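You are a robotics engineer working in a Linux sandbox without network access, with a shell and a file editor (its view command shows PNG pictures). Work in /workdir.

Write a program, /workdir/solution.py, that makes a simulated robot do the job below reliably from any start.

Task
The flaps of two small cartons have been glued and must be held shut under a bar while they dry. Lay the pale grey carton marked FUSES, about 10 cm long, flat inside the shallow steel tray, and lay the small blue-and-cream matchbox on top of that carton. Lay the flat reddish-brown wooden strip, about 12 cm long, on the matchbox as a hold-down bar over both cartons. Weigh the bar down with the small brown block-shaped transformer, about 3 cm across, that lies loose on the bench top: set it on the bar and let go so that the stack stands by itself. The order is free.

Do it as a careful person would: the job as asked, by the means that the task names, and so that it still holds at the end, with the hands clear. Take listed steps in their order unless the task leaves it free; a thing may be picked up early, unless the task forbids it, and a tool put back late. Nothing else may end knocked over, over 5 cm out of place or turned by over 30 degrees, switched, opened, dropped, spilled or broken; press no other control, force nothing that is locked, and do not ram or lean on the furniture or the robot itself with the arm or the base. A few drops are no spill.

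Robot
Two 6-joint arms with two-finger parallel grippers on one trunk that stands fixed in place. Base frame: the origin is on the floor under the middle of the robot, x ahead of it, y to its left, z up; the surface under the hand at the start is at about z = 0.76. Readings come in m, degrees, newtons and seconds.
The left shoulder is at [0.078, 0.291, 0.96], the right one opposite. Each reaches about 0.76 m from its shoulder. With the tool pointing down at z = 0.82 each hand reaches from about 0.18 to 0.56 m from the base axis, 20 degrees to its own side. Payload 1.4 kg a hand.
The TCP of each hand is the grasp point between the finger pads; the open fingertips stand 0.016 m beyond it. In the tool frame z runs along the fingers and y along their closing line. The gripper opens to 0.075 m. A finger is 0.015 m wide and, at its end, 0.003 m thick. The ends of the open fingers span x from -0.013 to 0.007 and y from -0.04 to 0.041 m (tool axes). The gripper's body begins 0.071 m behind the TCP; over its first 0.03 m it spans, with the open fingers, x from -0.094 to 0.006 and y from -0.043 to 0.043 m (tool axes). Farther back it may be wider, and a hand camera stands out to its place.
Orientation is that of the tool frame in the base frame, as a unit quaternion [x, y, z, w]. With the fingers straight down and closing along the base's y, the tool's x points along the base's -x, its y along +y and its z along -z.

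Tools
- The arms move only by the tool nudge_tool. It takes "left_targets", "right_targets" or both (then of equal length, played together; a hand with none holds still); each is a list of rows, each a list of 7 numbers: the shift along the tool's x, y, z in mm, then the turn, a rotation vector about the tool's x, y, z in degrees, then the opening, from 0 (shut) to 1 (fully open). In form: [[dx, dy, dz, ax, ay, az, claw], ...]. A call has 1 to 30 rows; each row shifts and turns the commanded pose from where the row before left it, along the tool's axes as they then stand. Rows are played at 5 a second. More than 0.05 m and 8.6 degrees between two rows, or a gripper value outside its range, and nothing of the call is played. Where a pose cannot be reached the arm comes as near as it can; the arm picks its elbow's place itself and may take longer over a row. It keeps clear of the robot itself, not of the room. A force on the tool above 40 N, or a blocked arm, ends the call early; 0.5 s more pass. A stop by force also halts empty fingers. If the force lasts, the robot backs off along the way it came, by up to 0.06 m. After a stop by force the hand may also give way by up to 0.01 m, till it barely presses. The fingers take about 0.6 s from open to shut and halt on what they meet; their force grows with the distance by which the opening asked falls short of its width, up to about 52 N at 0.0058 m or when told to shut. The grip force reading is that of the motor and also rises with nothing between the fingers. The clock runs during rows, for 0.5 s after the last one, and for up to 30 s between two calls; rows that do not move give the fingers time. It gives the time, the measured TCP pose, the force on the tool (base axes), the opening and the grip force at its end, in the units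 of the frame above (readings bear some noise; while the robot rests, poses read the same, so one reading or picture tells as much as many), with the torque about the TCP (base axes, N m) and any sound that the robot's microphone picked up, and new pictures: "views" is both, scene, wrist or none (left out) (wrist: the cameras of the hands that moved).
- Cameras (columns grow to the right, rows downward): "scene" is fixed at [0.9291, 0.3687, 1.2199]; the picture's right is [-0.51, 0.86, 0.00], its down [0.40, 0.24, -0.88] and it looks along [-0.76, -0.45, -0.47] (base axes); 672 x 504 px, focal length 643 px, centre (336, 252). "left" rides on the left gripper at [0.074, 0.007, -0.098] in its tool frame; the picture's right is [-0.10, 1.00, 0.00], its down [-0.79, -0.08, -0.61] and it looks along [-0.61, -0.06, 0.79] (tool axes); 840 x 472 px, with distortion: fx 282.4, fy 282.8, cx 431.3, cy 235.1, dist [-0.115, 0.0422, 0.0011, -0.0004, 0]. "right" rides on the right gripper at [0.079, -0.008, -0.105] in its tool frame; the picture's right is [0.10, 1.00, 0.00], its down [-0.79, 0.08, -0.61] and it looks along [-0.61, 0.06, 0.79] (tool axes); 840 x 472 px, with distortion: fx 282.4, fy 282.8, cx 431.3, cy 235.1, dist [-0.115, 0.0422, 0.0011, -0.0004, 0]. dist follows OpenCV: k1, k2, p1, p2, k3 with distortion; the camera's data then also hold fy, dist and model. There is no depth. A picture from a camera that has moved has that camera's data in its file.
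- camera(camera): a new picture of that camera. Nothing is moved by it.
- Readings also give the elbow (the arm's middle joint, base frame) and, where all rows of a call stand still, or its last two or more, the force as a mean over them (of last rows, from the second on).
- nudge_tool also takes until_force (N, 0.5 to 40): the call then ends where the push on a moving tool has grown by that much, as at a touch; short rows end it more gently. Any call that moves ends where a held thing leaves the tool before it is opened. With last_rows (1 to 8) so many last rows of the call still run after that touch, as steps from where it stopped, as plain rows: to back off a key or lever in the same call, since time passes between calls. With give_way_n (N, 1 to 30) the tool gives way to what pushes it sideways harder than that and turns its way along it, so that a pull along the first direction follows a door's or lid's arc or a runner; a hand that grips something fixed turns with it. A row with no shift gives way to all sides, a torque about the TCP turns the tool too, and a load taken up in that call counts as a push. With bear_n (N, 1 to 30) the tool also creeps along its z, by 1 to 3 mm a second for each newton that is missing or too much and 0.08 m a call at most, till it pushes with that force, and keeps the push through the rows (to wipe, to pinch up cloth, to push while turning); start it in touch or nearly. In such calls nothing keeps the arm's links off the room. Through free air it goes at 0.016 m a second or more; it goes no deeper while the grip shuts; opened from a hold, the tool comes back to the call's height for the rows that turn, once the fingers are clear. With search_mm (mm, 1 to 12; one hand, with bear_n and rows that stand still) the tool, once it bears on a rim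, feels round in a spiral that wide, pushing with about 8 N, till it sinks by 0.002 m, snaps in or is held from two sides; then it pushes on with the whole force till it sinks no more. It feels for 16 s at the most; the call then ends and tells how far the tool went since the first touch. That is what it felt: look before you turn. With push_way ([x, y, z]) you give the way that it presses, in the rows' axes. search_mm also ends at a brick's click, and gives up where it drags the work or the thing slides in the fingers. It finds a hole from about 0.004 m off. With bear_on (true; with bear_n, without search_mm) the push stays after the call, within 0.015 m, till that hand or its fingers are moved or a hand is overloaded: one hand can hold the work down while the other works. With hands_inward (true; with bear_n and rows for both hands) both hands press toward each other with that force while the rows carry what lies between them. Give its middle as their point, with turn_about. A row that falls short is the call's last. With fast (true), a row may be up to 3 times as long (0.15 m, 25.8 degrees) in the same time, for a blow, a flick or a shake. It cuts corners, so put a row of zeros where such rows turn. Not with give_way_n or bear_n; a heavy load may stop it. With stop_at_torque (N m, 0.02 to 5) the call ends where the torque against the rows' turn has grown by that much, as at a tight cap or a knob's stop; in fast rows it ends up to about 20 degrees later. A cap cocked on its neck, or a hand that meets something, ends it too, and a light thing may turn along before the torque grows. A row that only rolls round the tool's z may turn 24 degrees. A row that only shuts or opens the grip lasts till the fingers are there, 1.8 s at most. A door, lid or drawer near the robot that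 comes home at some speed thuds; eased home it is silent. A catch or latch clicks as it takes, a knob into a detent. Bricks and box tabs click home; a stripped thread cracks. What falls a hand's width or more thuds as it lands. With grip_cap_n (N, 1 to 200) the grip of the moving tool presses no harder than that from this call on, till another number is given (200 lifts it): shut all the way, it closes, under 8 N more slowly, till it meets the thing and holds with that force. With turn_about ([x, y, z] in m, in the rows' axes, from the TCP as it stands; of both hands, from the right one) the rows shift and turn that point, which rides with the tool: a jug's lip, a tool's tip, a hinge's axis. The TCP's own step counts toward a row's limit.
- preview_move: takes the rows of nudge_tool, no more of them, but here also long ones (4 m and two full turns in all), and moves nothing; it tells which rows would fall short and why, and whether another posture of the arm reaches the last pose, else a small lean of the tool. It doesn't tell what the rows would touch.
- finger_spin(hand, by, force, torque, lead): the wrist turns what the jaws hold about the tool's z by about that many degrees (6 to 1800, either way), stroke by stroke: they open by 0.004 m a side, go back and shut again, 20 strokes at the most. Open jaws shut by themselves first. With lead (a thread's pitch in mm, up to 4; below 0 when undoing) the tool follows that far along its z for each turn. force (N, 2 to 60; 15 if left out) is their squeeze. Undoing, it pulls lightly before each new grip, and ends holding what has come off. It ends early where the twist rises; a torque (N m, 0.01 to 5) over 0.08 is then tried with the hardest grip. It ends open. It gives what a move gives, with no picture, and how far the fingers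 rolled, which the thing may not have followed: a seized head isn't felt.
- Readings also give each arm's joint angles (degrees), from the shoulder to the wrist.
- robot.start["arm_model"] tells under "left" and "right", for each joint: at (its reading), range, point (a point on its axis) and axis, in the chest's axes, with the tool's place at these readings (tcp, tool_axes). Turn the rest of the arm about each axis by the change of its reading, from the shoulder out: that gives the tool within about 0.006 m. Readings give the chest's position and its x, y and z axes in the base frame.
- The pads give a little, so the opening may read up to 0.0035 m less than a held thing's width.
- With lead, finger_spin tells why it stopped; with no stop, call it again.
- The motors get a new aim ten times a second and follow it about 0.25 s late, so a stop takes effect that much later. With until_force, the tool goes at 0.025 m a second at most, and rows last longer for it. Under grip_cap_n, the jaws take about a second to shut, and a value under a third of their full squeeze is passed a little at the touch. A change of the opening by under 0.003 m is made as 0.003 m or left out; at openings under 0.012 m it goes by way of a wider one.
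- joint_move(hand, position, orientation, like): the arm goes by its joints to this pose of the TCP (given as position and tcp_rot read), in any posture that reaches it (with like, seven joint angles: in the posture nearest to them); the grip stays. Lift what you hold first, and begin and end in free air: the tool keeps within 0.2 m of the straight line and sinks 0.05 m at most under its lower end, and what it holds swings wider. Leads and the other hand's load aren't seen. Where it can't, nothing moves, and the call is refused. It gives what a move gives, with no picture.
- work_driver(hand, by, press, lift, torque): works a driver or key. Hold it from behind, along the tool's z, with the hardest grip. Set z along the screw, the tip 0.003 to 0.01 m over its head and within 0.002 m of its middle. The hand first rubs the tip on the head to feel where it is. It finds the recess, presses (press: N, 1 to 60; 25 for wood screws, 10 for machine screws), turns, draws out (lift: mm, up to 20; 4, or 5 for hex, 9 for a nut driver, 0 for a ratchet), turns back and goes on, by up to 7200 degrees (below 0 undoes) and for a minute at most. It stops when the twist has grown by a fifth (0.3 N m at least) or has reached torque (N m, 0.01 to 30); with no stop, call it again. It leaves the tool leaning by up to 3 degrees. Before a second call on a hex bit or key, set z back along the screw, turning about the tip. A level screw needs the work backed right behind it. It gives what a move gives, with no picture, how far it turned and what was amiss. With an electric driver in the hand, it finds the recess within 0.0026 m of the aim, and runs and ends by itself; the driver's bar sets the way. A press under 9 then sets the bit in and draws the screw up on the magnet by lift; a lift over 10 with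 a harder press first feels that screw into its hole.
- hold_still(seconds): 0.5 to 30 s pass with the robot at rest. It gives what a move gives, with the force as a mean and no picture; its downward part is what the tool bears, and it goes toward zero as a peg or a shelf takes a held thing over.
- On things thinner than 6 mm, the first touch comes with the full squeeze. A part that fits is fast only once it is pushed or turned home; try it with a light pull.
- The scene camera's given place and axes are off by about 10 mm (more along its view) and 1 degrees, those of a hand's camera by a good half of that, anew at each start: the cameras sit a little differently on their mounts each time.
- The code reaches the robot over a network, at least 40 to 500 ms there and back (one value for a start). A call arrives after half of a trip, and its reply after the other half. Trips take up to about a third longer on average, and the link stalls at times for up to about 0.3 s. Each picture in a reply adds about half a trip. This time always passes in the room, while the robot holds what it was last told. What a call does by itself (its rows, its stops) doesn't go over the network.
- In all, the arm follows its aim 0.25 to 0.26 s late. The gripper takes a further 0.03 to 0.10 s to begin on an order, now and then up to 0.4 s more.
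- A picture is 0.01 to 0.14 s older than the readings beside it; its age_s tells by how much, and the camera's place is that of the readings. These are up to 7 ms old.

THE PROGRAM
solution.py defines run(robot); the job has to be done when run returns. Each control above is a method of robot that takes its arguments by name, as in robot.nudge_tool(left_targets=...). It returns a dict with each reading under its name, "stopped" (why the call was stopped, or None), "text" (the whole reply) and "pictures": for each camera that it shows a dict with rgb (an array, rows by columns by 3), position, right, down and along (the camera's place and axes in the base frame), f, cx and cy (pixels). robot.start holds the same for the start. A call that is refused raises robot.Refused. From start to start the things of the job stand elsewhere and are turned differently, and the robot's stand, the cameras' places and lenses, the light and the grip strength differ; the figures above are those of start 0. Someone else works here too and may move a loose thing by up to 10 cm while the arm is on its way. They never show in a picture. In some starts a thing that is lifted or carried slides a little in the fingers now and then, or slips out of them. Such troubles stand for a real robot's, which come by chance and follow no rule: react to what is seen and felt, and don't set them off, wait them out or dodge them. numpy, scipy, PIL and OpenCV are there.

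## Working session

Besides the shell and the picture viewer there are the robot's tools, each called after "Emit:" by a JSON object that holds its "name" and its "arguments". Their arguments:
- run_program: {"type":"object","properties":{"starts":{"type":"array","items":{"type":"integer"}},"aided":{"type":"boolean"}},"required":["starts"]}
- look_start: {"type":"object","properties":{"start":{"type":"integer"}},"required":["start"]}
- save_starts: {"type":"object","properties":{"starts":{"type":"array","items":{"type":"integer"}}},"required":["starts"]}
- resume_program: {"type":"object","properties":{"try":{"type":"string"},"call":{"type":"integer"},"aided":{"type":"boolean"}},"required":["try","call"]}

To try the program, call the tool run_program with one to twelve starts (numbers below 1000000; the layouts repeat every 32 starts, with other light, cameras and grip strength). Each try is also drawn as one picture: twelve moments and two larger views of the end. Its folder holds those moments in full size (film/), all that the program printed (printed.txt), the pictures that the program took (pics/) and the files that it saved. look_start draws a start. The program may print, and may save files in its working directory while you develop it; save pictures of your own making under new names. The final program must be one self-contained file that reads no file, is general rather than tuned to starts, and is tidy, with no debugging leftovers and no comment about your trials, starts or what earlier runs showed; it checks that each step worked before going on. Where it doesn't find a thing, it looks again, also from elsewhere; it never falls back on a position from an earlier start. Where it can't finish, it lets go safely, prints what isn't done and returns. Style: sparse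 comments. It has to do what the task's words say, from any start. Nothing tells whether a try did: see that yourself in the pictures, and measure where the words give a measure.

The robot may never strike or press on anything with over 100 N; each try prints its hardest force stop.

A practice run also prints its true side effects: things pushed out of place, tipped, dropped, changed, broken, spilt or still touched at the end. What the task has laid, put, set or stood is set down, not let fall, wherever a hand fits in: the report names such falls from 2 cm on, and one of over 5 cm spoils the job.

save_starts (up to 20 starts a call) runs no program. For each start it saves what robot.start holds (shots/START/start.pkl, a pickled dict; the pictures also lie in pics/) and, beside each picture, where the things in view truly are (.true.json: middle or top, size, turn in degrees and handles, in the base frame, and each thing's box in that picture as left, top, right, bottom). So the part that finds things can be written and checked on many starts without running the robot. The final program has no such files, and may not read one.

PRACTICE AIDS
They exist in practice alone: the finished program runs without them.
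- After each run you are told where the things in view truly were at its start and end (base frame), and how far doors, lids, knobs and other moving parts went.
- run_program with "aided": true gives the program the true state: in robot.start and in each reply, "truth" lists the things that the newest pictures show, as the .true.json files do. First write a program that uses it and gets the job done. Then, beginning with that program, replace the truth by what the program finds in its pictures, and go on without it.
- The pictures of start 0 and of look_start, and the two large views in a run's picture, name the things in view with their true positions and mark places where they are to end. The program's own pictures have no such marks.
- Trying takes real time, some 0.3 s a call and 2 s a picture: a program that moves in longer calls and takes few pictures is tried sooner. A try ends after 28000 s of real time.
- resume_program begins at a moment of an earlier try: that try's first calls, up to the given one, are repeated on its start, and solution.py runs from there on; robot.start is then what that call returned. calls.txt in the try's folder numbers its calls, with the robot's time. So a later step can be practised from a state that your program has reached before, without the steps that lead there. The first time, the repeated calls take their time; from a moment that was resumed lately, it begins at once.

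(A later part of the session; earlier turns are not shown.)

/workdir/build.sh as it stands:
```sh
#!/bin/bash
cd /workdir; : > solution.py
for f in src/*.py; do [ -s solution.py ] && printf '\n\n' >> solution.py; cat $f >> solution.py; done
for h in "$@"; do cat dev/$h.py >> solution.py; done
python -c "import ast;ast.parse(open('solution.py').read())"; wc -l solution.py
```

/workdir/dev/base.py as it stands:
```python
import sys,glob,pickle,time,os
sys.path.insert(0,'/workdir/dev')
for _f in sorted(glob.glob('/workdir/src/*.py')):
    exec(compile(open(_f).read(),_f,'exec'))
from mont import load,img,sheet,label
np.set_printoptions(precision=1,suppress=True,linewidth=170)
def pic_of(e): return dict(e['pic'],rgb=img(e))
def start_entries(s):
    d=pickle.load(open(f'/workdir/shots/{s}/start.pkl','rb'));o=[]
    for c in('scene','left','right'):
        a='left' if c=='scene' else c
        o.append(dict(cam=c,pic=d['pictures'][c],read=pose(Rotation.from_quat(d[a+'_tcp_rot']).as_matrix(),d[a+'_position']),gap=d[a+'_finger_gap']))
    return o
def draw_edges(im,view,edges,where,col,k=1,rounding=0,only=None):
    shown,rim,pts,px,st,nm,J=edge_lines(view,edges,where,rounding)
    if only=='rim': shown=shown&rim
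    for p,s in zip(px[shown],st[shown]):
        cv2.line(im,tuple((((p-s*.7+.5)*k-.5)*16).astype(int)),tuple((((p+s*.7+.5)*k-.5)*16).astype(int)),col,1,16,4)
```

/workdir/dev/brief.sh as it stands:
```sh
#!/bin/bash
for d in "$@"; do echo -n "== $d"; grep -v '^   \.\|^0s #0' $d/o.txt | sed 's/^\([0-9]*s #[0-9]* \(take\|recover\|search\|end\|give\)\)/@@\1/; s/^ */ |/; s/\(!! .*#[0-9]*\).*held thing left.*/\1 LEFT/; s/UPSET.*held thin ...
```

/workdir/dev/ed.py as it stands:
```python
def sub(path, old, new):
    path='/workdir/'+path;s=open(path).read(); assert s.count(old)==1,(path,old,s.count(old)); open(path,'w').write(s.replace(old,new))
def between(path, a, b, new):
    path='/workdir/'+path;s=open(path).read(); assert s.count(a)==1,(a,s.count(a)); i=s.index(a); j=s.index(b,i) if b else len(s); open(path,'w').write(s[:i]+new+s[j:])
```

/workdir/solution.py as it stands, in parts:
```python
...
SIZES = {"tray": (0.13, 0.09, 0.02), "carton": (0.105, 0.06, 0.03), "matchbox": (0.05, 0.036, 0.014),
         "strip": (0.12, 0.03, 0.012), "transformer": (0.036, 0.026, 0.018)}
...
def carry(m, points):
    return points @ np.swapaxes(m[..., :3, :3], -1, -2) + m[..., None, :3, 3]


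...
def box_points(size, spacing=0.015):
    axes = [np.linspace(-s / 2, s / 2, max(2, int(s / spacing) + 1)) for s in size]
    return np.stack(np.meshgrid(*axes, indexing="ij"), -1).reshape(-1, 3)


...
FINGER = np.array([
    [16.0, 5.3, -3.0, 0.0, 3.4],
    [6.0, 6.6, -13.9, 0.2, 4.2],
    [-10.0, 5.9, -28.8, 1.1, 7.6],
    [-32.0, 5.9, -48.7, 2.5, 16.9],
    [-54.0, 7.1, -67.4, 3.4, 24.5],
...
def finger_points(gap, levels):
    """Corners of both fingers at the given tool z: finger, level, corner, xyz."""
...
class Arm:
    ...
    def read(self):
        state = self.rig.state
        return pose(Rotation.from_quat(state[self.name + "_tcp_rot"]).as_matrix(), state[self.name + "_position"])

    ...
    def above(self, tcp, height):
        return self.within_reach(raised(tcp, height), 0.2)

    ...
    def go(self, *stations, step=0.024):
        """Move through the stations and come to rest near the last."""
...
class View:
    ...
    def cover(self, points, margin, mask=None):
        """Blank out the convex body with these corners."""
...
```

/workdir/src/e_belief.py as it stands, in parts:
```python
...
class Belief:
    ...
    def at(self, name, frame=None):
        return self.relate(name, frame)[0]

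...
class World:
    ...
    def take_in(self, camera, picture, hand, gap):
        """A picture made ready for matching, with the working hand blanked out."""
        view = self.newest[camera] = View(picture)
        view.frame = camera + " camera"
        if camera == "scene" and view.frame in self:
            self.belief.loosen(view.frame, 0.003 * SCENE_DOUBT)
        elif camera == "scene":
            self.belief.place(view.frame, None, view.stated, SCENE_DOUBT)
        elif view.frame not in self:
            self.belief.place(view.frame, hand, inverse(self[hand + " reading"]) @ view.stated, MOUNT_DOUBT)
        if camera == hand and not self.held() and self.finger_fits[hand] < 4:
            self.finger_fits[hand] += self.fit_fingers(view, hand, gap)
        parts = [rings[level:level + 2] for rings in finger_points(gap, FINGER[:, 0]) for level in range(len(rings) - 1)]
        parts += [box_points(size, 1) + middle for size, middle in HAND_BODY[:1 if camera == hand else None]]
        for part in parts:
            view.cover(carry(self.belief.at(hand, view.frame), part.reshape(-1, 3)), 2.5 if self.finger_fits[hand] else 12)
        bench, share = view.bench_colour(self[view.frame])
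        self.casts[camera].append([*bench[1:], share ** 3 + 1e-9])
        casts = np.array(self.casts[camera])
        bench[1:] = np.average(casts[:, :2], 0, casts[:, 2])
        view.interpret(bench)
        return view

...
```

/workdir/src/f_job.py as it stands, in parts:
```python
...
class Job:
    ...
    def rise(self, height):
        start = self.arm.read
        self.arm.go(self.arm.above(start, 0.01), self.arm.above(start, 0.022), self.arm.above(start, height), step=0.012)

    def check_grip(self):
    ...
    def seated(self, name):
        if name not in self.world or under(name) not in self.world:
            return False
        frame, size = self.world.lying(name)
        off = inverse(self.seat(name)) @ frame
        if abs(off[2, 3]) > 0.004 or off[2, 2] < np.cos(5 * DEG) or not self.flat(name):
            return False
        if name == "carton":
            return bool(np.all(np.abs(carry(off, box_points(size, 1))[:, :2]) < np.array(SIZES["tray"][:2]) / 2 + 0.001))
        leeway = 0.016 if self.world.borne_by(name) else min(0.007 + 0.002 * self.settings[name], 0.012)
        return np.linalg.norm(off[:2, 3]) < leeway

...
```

```bash
cd /workdir; for s in 133 134 135 136 137 138; do dev/brief.sh runs/024_start$s | cut -c1-600 | grep -A3 "==\|test\|UPSET" | grep -v "^--"| grep -v "take strip\|take carton @. "; done
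```

```text
== runs/024_start133
#60 take matchbox @22 |plan right lean 0 w 0.036 gap 0.058 cost 0.7 |low [-1 -1 0] |#85 put matchbox @32 |low [-1 0 1] rel [-1 0 23] true [-1 0 23] |placed True rel [-2 0 22] true [-2 0 22] twist 1
#153 take transformer @58 |plan left lean -25 w 0.026 gap 0.048 cost 2.3 |low [1 1 0] |#180 put transformer @68 |UPSET #185 test
#185 recover  @68 |seek transformer False best 1.45 1.43 1.28 1.27 true [463 39 778] 90 |seek transformer False best 1.40 1.28 1.28 1.20 true [463 39 778] 90
#190 search transformer @70 |seek transformer False best 1.74 1.74 1.74 1.74 true [463 39 778] 90 |seek transformer False best 1.75 1.74 1.74 1.65 true [463 39 778] 90
#194 search transformer @72 |seek transformer False best 1.73 1.71 1.57 1.51 true [463 39 778] 90 |seek transformer False best 1.73 1.71 1.56 1.49 true [463 39 778] 90
== runs/024_start134
#27 recover  @10 |UPSET #27 the carton slipped out |seek carton True [318 -54 775] up [ 0. -0.  1.] on None best 2.37 2.37 2.37 2.36 true [318 -57 775] 0
#33 take carton @12 |plan left lean -20 w 0.06 gap 0.075 cost 2.5 |low [-1 1 1] |#54 put carton @20 |low [1 1 1] rel [1 2 10] true [1 1 9] |placed True rel [1 1 9] true [1 0 9] twist 1
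#81 take matchbox @30 |plan left lean -15 w 0.036 gap 0.058 cost 1.2 |low [0 0 1] |#102 put matchbox @38 |low [0 1 1] rel [0 1 23] true [1 1 23] |placed True rel [0 1 22] true [0 2 22] twist 0
#171 take transformer @64 |plan left lean -30 w 0.026 gap 0.048 cost 3.1 |low [0 1 -1] |#196 put transformer @74 |UPSET #201 test
#201 recover  @74 |seek transformer True [420 -17 778] up [-1. -0. -0.] on None best 2.00 2.00 1.95 1.66 true [422 -16 778] 90
#206 take transformer @76 |#206 drag transformer @76
#212 take transformer @78 |#212 drag transformer @78 |low [0 0 3] |wiped [-34 -11 0] left [390 -24 793] lean -15 [-0.1, 0.6, 6.1]
== runs/024_start135
#15 recover  @6
#69 take matchbox @26 |plan right lean -5 w 0.036 gap 0.058 cost 0.9 |low [0 0 -2] |#95 put matchbox @36 |low [0 -1 0] rel [0 -1 22] true [0 -1 22] |placed True rel [1 -1 22] true [0 -1 22] twist 0
#136 recover  @50 |UPSET #136 the strip slipped out |seek strip True [497 138 766] up [-0. -0.  1.] on None best 2.42 2.42 2.42 2.38 true [492 146 766] 0
#198 take transformer @74 |plan left lean -30 w 0.026 gap 0.048 cost 3.0 |low [0 1 0] |#223 put transformer @84 |UPSET #229 test
#229 recover  @84 |seek transformer True [378 -78 778] up [-1.  0. -0.] on None best 1.77 1.70 1.69 1.60 true [379 -71 778] 90
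#234 take transformer @86 |#234 drag transformer @86 |low [0 2 3] |wiped [-35 -9 0] right [368 -80 814] lean -1 [5.6, 0.8, 11.1]
#258 recover  @94
== runs/024_start136
#64 take matchbox @24 |plan right lean -45 w 0.036 gap 0.058 cost 5.3 |low [0 0 0] |#89 put matchbox @34 |UPSET #95 test
#95 recover  @34 |seek matchbox True [417 -78 767] up [ 0. -0.  1.] on None best 2.46 2.46 2.46 2.46 true [415 -82 767] 0
#100 take matchbox @36 |plan right lean -45 w 0.036 gap 0.058 cost 5.4 |low [0 1 0] |#126 put matchbox @46 |UPSET #148 the carton is not where it was
#148 recover  @54 |#153 put matchbox @56 |low [0 1 4] rel [0 1 25] true [1 1 28] |placed True rel [1 1 22] true [0 0 22] twist 1
#236 take transformer @88 |plan left lean -40 w 0.026 gap 0.048 cost 4.1 |low [-2 2 1] |#257 put transformer @96 |UPSET #263 test
#263 recover  @96 |seek transformer False best 1.66 1.65 1.61 1.60 true [426 -21 778] 90 |seek transformer False best 1.66 1.65 1.61 1.60 true [426 -21 778] 90
#268 search transformer @98 |seek transformer True [427 -17 778] up [-1.  0. -0.] on None best 1.87 1.86 1.86 1.85 true [426 -21 778] 90
#272 take transformer @100 |#272 drag transformer @100 |low [0 0 3] |wiped [9 35 0] left [434 11 793] lean -15 [1.9, -3.9, 7.7]
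== runs/024_start137
#63 take matchbox @24 |plan right lean 15 w 0.036 gap 0.058 cost 0.9 |low [0 1 1] |#89 put matchbox @34 |UPSET #94 test
#94 recover  @34 |seek matchbox True [444 -94 770] up [-0. -0.  1.] on None best 2.48 2.45 2.45 2.42 true [440 -81 767] 0
#99 take matchbox @36 |plan right lean -15 w 0.036 gap 0.058 cost 1.4 |low [0 1 -1] |#125 put matchbox @46 |low [0 0 3] rel [0 0 25] true [-1 0 25] |placed True rel [-1 0 22] true [-1 0 22] twist -90
#196 take transformer @74 |plan left lean -35 w 0.026 gap 0.048 cost 3.0 |low [1 1 0] |#218 put transformer @82 |UPSET #224 test
#224 recover  @82 |seek transformer True [414 -17 778] up [-1.  0.  0.] on None best 1.95 1.93 1.93 1.92 true [417 -10 778] 90
#229 take transformer @84 |#229 drag transformer @84 |low [0 3 3] |wiped [10 35 0] left [422 6 784] lean -19 [-1.9, 0.4, 2.4]
#250 recover  @92 |seek transformer True [409 -40 769] up [-0. -0.  1.] on None best 2.02 2.01 2.01 2.01 true [411 -30 769] 180
== runs/024_start138
#56 recover  @22 |#61 put carton @24 |low [5 5 2] rel [6 5 12] true [6 5 12] |placed True rel [7 4 9] true [6 5 9] twist 0
#89 take matchbox @34 |plan left lean -40 w 0.036 gap 0.058 cost 3.9 |UPSET #99 things have moved since the step was planned
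#99 recover  @38
#104 take matchbox @40 |plan left lean -40 w 0.036 gap 0.058 cost 5.3 |low [0 1 0] |#129 put matchbox @50 |UPSET #134 test
#134 recover  @50 |seek matchbox True [445 -6 767] up [-0.  0.  1.] on None best 2.47 2.47 2.47 2.47 true [446 -4 767] 0
#139 take matchbox @52 |plan left lean -40 w 0.036 gap 0.058 cost 4.4 |low [0 2 0] |#160 put matchbox @60 |low [-1 1 2] rel [-1 1 24] true [-1 2 24] |placed True rel [-1 2 22] true [-1 2 22] twist -1
#232 take transformer @88 |plan left lean -40 w 0.026 gap 0.048 cost 4.6 |low [1 1 0] |#257 put transformer @98 |UPSET #263 test
#263 recover  @98 |seek transformer True [428 -14 778] up [-1.  0. -0.] on None best 1.82 1.80 1.79 1.79 true [429 -7 778] 90
#268 take transformer @100 |#268 drag transformer @100 |low [1 -1 6] |wiped [-9 -35 0] left [416 -40 780] lean -16 [-5.4, 7.2, 5.2]
#289 recover  @108 |seek transformer True [457 24 769] up [-0. -0.  1.] on None best 2.07 2.01 1.99 1.98 true [458 29 769] 0
```

```bash
cd /workdir; sed -n '1,75p' runs/024_start138/o.txt | cut -c1-190
```

```text
0s #0 search tray @0
   .0s #0 survey  @0
   .seek carton True [368 -171 775] up [ 0. -0.  1.] on None best 2.30 2.30 2.29 2.28 true [380 -170 775] 0
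   .seek matchbox True [357 -23 767] up [-0. -0.  1.] on None best 2.01 2.01 1.99 1.98 true [371 -23 767] 0
   .seek strip True [490 106 766] up [0. 0. 1.] on None best 2.39 2.38 2.38 2.38 true [500 105 766] 0
   .seek transformer True [615 67 769] up [-0.  0.  1.] on None best 2.13 2.13 2.11 2.10 true [629 64 769] 0
   .seek tray True [559 -31 770] up [0. 0. 1.] on None best 2.10 2.09 2.09 2.08 true [571 -37 770] 0
8s #5 take carton @2
   plan right lean -35 w 0.06 gap 0.075 cost 3.7
   .8s #5 survey  @2
   . 3 s  tray+ 2.07/2.08 v1.0 carto+ 2.28/2.28 v1.0 strip+ 2.23/2.24 v1.0 match+ 2.14/2.14 v1.0 trans+ 2.16/2.17 v1.0
   . 2 r  carto+ 2.30/2.32 v0.5 tray+ 1.67/1.81 v1.0 strip+ 1.93/2.03 v0.7 match+ 2.13/2.17 v1.0 trans+ 1.77/1.81 v0.8
24s #10 take carton @4
   plan right lean -35 w 0.06 gap 0.075 cost 3.7
   . 5 s  tray+ 2.07/2.08 v1.0 carto+ 2.28/2.28 v1.0 strip+ 2.22/2.22 v1.0 match+ 2.02/2.12 v1.0 trans+ 2.09/2.10 v1.0
   . 4 r  carto+ 2.00/2.00 v1.0
   . 7 s  tray+ 2.06/2.05 v1.0 carto+ 2.17/2.17 v0.9 strip+ 2.28/2.24 v1.0 match+ 1.98/2.06 v1.0 trans+ 2.12/2.12 v1.0
   . 6 r  carto+ 2.13/2.13 v1.0
   . 9 s  tray+ 2.05/2.04 v1.0 carto+ 2.23/2.23 v0.9 strip+ 2.27/2.27 v1.0 match+ 2.00/2.07 v1.0 trans+ 2.14/2.14 v1.0
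   . 8 r  carto+ 2.08/2.08 v1.0
   .lined [-1 1 1] [-0.4  0.2  0.2] E [ 6.6 -1.1 -5.9 -5.5  1.1  5. ]
   .down 52s #27 True [0 0 1]
   . 11 s  tray+ 2.06/2.06 v1.0 carto+ 2.13/2.13 v0.7 strip+ 2.23/2.22 v1.0 match+ 2.00/1.96 v1.0 trans+ 2.14/2.15 v1.0
   . 10 r  carto+ 2.04/2.06 v0.9
   low [0 1 1]
   . 12 r  carto+ 2.62/2.62 v0.9
   . 13 s  tray+ 2.09/2.08 v1.0 carto+ 2.19/2.20 v0.8 strip+ 2.28/2.28 v1.0 match+ 1.97/2.04 v1.0 trans+ 2.12/2.12 v1.0
   .  holds [4 0 18] lean -34.6 gap 0.0596
59s #35 put carton @14
   . 14 r  carto+ 2.05/2.05 v0.9
   . 15 s  tray+ 2.21/2.22 v0.6 carto+ 1.96/1.97 v0.7 strip+ 2.22/2.21 v0.8 match+ 2.10/2.10 v0.8 trans+ 2.11/2.11 v1.0
   . 14 r  tray+ 1.85/1.86 v0.5 trans+ 1.68/1.70 v1.0
   .  holds [4 0 18] lean -33.7 gap 0.0596
   . 16 r  carto+ 1.99/1.99 v0.9
   . 17 s  tray+ 2.21/2.25 v0.5 carto+ 2.14/2.16 v0.7 strip+ 2.13/2.12 v0.7 match+ 1.77/1.76 v0.5 trans+ 2.11/2.11 v1.0
   . 16 r  tray+ 1.81/1.83 v0.4 trans+ 1.75/1.77 v1.0
   .  holds [4 0 18] lean -34.3 gap 0.0596
   . 18 r  carto+ 2.11/2.11 v0.9
   . 19 s  tray+ 2.27/2.27 v0.5 carto+ 2.15/2.16 v0.7 strip+ 2.14/2.15 v0.7 match+ 1.94/1.93 v0.4 trans+ 2.14/2.13 v1.0
   . 18 r  tray+ 1.53/1.55 v0.5 trans+ 1.65/1.63 v0.9
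   .  holds [4 0 17] lean -34.4 gap 0.0596
   .lined [-2 -1 0] [-1.1 -1.8  0.3] E [ 13.4  -3.3 -17.4  -3.9  -3.7   4.1] rel [-1 -1 36] true [-1 -1 35]
   .down 89s #53 False [2 1 5]
   . 20 r  carto+ 2.14/2.14 v0.7
   . 21 s  tray+ 1.67/1.68 v0.5 carto+ 2.18/2.19 v0.6 strip+ 2.02/2.03 v0.7 match+ 1.60/1.35 v0.3 trans+ 2.06/2.08 v1.0
   . 20 r  tray+ 1.77/1.65 v0.6 trans+ 1.73/1.72 v1.0
   .  holds [4 0 18] lean -34.9 gap 0.0596
   UPSET 90s #56 the hand did not come down where it should
90s #56 recover  @22
   . 22 r  carto+ 1.61/1.71 v0.8
   . 23 s  tray+ 2.16/2.24 v0.5 carto+ 2.01/2.05 v0.8 strip+ 2.12/2.15 v0.7 match+ 1.62/1.71 v0.3 trans+ 2.10/2.18 v1.0
   . 22 r  trans+ 1.68/1.74 v1.0
97s #61 put carton @24
   . 24 r  carto+ 2.11/2.12 v0.9
   . 25 s  tray+ 2.28/2.28 v0.6 carto+ 2.11/2.10 v0.7 strip+ 2.15/2.15 v0.8 match+ 1.94/1.95 v0.5 trans+ 2.16/2.15 v1.0
   . 24 r  tray+ 1.62/1.64 v0.4 trans+ 1.75/1.76 v1.0
   .  holds [4 0 18] lean -34.5 gap 0.0596
   . 26 r  carto+ 2.14/2.14 v0.9
   . 27 s  tray+ 2.31/2.30 v0.5 carto+ 2.15/2.15 v0.7 strip+ 2.18/2.18 v0.8 match+ 1.88/1.89 v0.5 trans+ 2.07/2.07 v1.0
   . 26 r  tray+ 1.66/1.64 v0.4 trans+ 1.65/1.65 v0.9
   .  holds [4 0 18] lean -34.5 gap 0.0596
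   . 28 r  carto+ 2.13/2.13 v0.9
   . 29 s  tray+ 1.96/1.97 v0.5 carto+ 2.06/2.07 v0.8 strip+ 2.12/2.10 v0.7 match+ 1.84/1.83 v0.6 trans+ 2.08/2.10 v1.0
   . 28 r  tray+ 1.78/1.79 v0.5 trans+ 1.59/1.60 v0.9
   .  holds [4 0 18] lean -34.4 gap 0.0596
   .lined [0 1 5] [-1.6 -1.6  0.5] E [ 13.5  -3.2 -17.5  -4.   -3.6   3.7] rel [1 1 41] true [0 1 40]
   .down 128s #79 False [0 0 2]
   . 30 r  carto+ 2.07/2.07 v0.6
   . 31 s  tray+ 1.68/1.71 v0.6 carto+ 1.95/1.98 v0.5 strip+ 1.94/1.98 v0.7 match? 1.41 v0.2 trans+ 2.09/2.13 v1.0
   . 30 r  tray+ 1.61/1.51 v0.6 trans+ 1.81/1.82 v1.0
   .  holds [4 0 18] lean -34.7 gap 0.0596
   low [5 5 2] rel [6 5 12] true [6 5 12]
   .135s #85 survey  @32
   . 33 s  tray+ 1.71/1.73 v0.5 carto+ 2.31/2.31 v0.7 strip+ 2.22/2.23 v1.0 match+ 2.17/2.18 v1.0 trans+ 2.15/2.15 v1.0
   . 32 r  tray+ 1.61/1.64 v0.6 carto+ 2.06/2.09 v1.0 strip+ 2.07/2.11 v1.0 match+ 1.87/1.87 v0.6 trans+ 1.63/1.77 v1.0
```

```bash
cd /workdir; grep -n -A32 "#126 put matchbox" runs/024_start136/o.txt | cut -c1-190
```

```text
95:197s #126 put matchbox @46
96-   . 46 r  match+ 2.11/2.17 v0.8
97-   . 47 s  tray+ 1.88/1.88 v0.7 carto+ 2.26/2.26 v0.7 strip+ 2.26/2.27 v0.6 match+ 1.83/1.84 v0.6 trans+ 2.22/2.22 v1.0
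98-   . 46 r  tray? 0.91/0.80/0.84/0.85 v0.4 carto+ 1.72/1.75 v0.7 trans+ 1.75/1.79 v1.0
99-   .  holds [2 0 13] lean -43.3 gap 0.0353
100-   . 48 r  match+ 1.94/1.97 v0.8
101-   . 49 s  tray+ 1.98/2.00 v0.6 carto+ 2.15/2.14 v0.5 strip+ 2.36/2.38 v0.6 match+ 1.58/1.65 v0.6 trans+ 2.06/2.06 v1.0
102-   . 48 r  tray- 0.53/0.92/0.84/1.11 v0.6 carto+ 1.49/1.53 v0.6 trans+ 1.73/1.74 v0.7
103-   .  holds [1 0 13] lean -44.4 gap 0.0353
104-   . 50 r  match+ 2.01/2.08 v0.8
105-   . 51 s  tray+ 1.87/1.86 v0.6 carto+ 2.16/2.17 v0.5 strip+ 2.30/2.29 v0.6 match+ 1.56/1.71 v0.6 trans+ 2.06/2.08 v1.0
106-   . 50 r  tray- 0.38/1.01/1.07/1.07 v0.6 carto+ 1.53/1.51 v0.6 trans+ 1.79/1.79 v0.6
107-   .  holds [1 0 12] lean -47.4 gap 0.0353
108-   .lined [-1 0 1] [-0.6  3.6  0.6] E [ 6.  -4.2  0.9 -0.5 -4.  -1.4] rel [-1 0 34] true [1 1 36]
109-   .down 230s #145 True [0 1 -1]
110-   . 52 r  match+ 2.02/2.06 v0.6
111-   . 53 s  tray+ 1.83/1.84 v0.6 carto+ 1.91/1.91 v0.5 strip+ 2.30/2.31 v0.6 match+ 2.13/1.07 v0.4 trans+ 2.06/2.06 v1.0
112-   . 52 r  tray- 0.35/0.69/0.87/0.57 v0.6 strip? 0.00 v0.0 carto? 0.93/0.90/0.87/1.07 v0.6
113-   UPSET 231s #148 the carton is not where it was
114-231s #148 recover  @54
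115-   . 54 r  match+ 2.06/2.06 v0.8
116-   . 55 s  tray+ 1.94/1.92 v0.6 carto+ 2.10/2.11 v0.5 strip+ 2.08/2.07 v0.6 match+ 1.62/1.66 v0.6 trans+ 2.10/2.10 v1.0
117-   . 54 r  tray- 0.48/0.72/0.59/0.71 v0.6 carto? 1.03/1.22/1.35/1.24 v0.5 trans? 1.24/1.25/1.29/1.25 v0.6
118-237s #153 put matchbox @56
119-   . 56 r  match+ 1.94/2.02 v0.8
120-   . 57 s  tray+ 1.99/1.99 v0.7 carto+ 2.23/2.23 v0.7 strip+ 2.25/2.24 v0.6 match+ 1.75/1.77 v0.6 trans+ 2.09/2.09 v1.0
121-   . 56 r  tray? 0.59/0.72/0.70/0.77 v0.5 carto+ 1.51/1.35 v0.8 trans+ 1.59/1.59 v1.0
122-   .  holds [1 0 13] lean -43.5 gap 0.0353
123-   . 58 r  match+ 1.97/1.98 v0.7
124-   . 59 s  tray+ 1.93/1.93 v0.6 carto+ 2.19/2.19 v0.5 strip+ 2.34/2.35 v0.6 match+ 1.40/1.43 v0.5 trans+ 2.06/2.06 v1.0
125-   . 58 r  tray- 0.33/0.80/1.11/1.10 v0.6 carto+ 1.45/1.48 v0.6 trans+ 1.64/1.67 v0.7
126-   .  holds [1 0 13] lean -45.2 gap 0.0353
127-   . 60 r  match+ 2.05/2.08 v0.8
```

```bash
cd /workdir/dev; export OMP_NUM_THREADS=1 OPENBLAS_NUM_THREADS=1; python show.py 024_start136 48,52,54,53 2>&1 | tail -3; ls -la ../out/a.png
```

```text
-rw-r--r-- 1 agent agent 1607778 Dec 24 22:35 ../out/a.png
```

View /workdir/out/a.png

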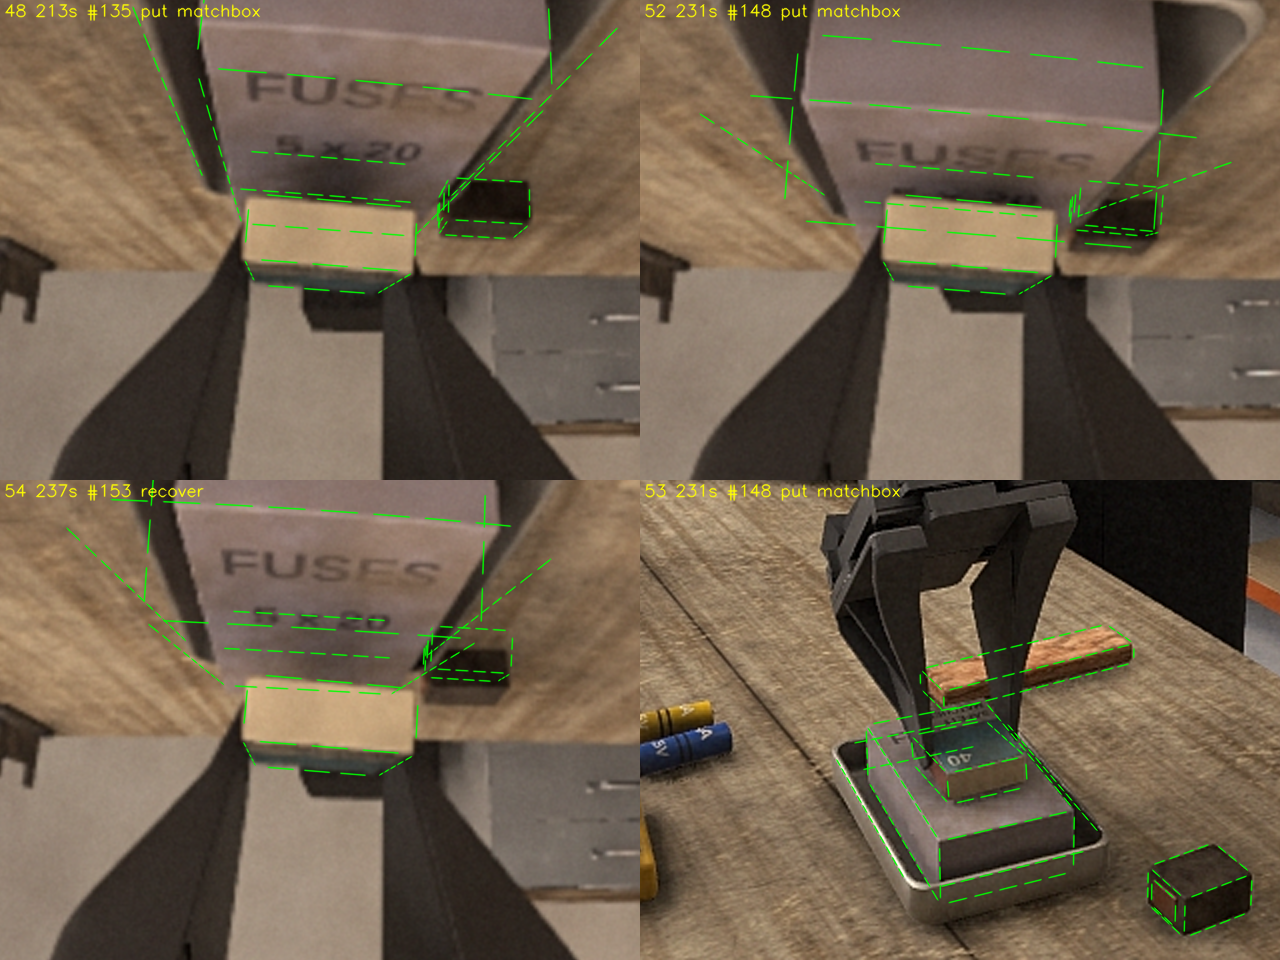

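```bash
cd /workdir; ./build.sh; python -m pyflakes solution.py 2>&1 | head; grep -n "open(\|pickle\|truth\|print(\|TODO\|debug\|start[0-9]" solution.py; grep -n "#" solution.py; awk 'length>120' solution.py | wc -l; python - <<'EOF'
import ast,re
s=open('/workdir/solution.py').read();t=ast.parse(s)
names=[n.name for n in ast.walk(t) if isinstance(n,(ast.FunctionDef,ast.ClassDef))]
for n in t.body:
    if isinstance(n,ast.Assign):
        names+=[x.id for tg in n.targets for x in ast.walk(tg) if isinstance(x,ast.Name)]
print([n for n in set(names) if len(re.findall(r'\b'+n+r'\b',s))<2])
attrs=set(re.findall(r'self\.(\w+)',s));print([a for a in attrs if len(re.findall(r'\b'+a+r'\b',s))<2])
EOF
awk 'length>120{print FILENAME": "FNR": "length}' src/*.py
```

```text
1680 solution.py
python3.13: No module named pyflakes
1654:                print("Trying again:", reason)
1674:        print(f"Not done: {reason}. Not stacked: {', '.join(STACK[STACK.index(first):])}.")
1678:            print("Could not clear the hand:", trouble)
1680:        print("Done: the carton, matchbox, strip and transformer stand stacked in the tray.")
28:# ---------------------------------------------------------------- geometry
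113:# ---------------------------------------------------------------- arm and hand
161:# Finger outline in the tool frame: z, front x, back x, inner y and outer y beyond the half gap.
370:# ---------------------------------------------------------------- pictures
372:# Colours as log brightness, pinkness and yellowness, all against the bench: share, mean, spread.
692:# ---------------------------------------------------------------- planning
857:# ---------------------------------------------------------------- where things are
1258:        # The tray matches least clearly, so it waits till the other things have fixed the cameras.
1304:# ---------------------------------------------------------------- the job
1324:    # looking
1363:    # moving
1429:    # the state of the stack
1479:    # picking and placing
1579:        # The fingertips must open clear of the face below, or they would draw it along.
4
['__contains__', 'run', '__getitem__']
[]
src/e_belief.py: 170: 121
src/e_belief.py: 173: 123
src/f_job.py: 118: 121
src/f_job.py: 148: 121
```

```bash
cd /workdir/dev; PYTHONPATH=. python - <<'EOF'
from ed import *
sub('src/e_belief.py','''        parts = [rings[level:level + 2] for rings in finger_points(gap, FINGER[:, 0]) for level in range(len(rings) - 1)]
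''','''        parts = [rings[i:i + 2] for rings in finger_points(gap, FINGER[:, 0]) for i in range(len(rings) - 1)]
''')
sub('src/e_belief.py','''        for part in parts:
            view.cover(carry(self.belief.at(hand, view.frame), part.reshape(-1, 3)), 2.5 if self.finger_fits[hand] else 12)
''','''        margin = 2.5 if self.finger_fits[hand] else 12
        for part in parts:
            view.cover(carry(self.belief.at(hand, view.frame), part.reshape(-1, 3)), margin)
''')
sub('src/f_job.py','''        self.arm.go(self.arm.above(start, 0.01), self.arm.above(start, 0.022), self.arm.above(start, height), step=0.012)
''','''        self.arm.go(*(self.arm.above(start, level) for level in (0.01, 0.022, height)), step=0.012)
''')
sub('src/f_job.py','''            return bool(np.all(np.abs(carry(off, box_points(size, 1))[:, :2]) < np.array(SIZES["tray"][:2]) / 2 + 0.001))
''','''            corners = carry(off, box_points(size, 1))[:, :2]
            return bool(np.all(np.abs(corners) < np.array(SIZES["tray"][:2]) / 2 + 0.001))
''')
EOF
cd ..; ./build.sh; awk 'length>120' solution.py | wc -l; sed -n 150,165p solution.py; md5sum solution.py; cp solution.py out/final_v1.py
```

```text
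1682 solution.py
0

    def link(length, from_upright):
        return length * (plane @ turn(1, from_upright))[..., 2]

    a = base + SHOULDER_OUT * plane[..., 0] + link(UPPER, lift)
    b = a + link(FORE, lift + elbow - FORE_BEND)
    c = b + link(WRIST_LINK, lift + elbow + flex)
    rot = plane @ turn(1, lift + elbow + flex - np.pi) @ turn(0, side) @ DOWN @ turn(2, roll)
    return pose(rot, c + rot @ WRIST_TO_TCP), np.stack([a, b, c], -2)


# Finger outline in the tool frame: z, front x, back x, inner y and outer y beyond the half gap.
FINGER = np.array([
    [16.0, 5.3, -3.0, 0.0, 3.4],
    [6.0, 6.6, -13.9, 0.2, 4.2],
    [-10.0, 5.9, -28.8, 1.1, 7.6],
ab1ec2f2cb83e36a64c3a2d09758fe97  solution.py
```

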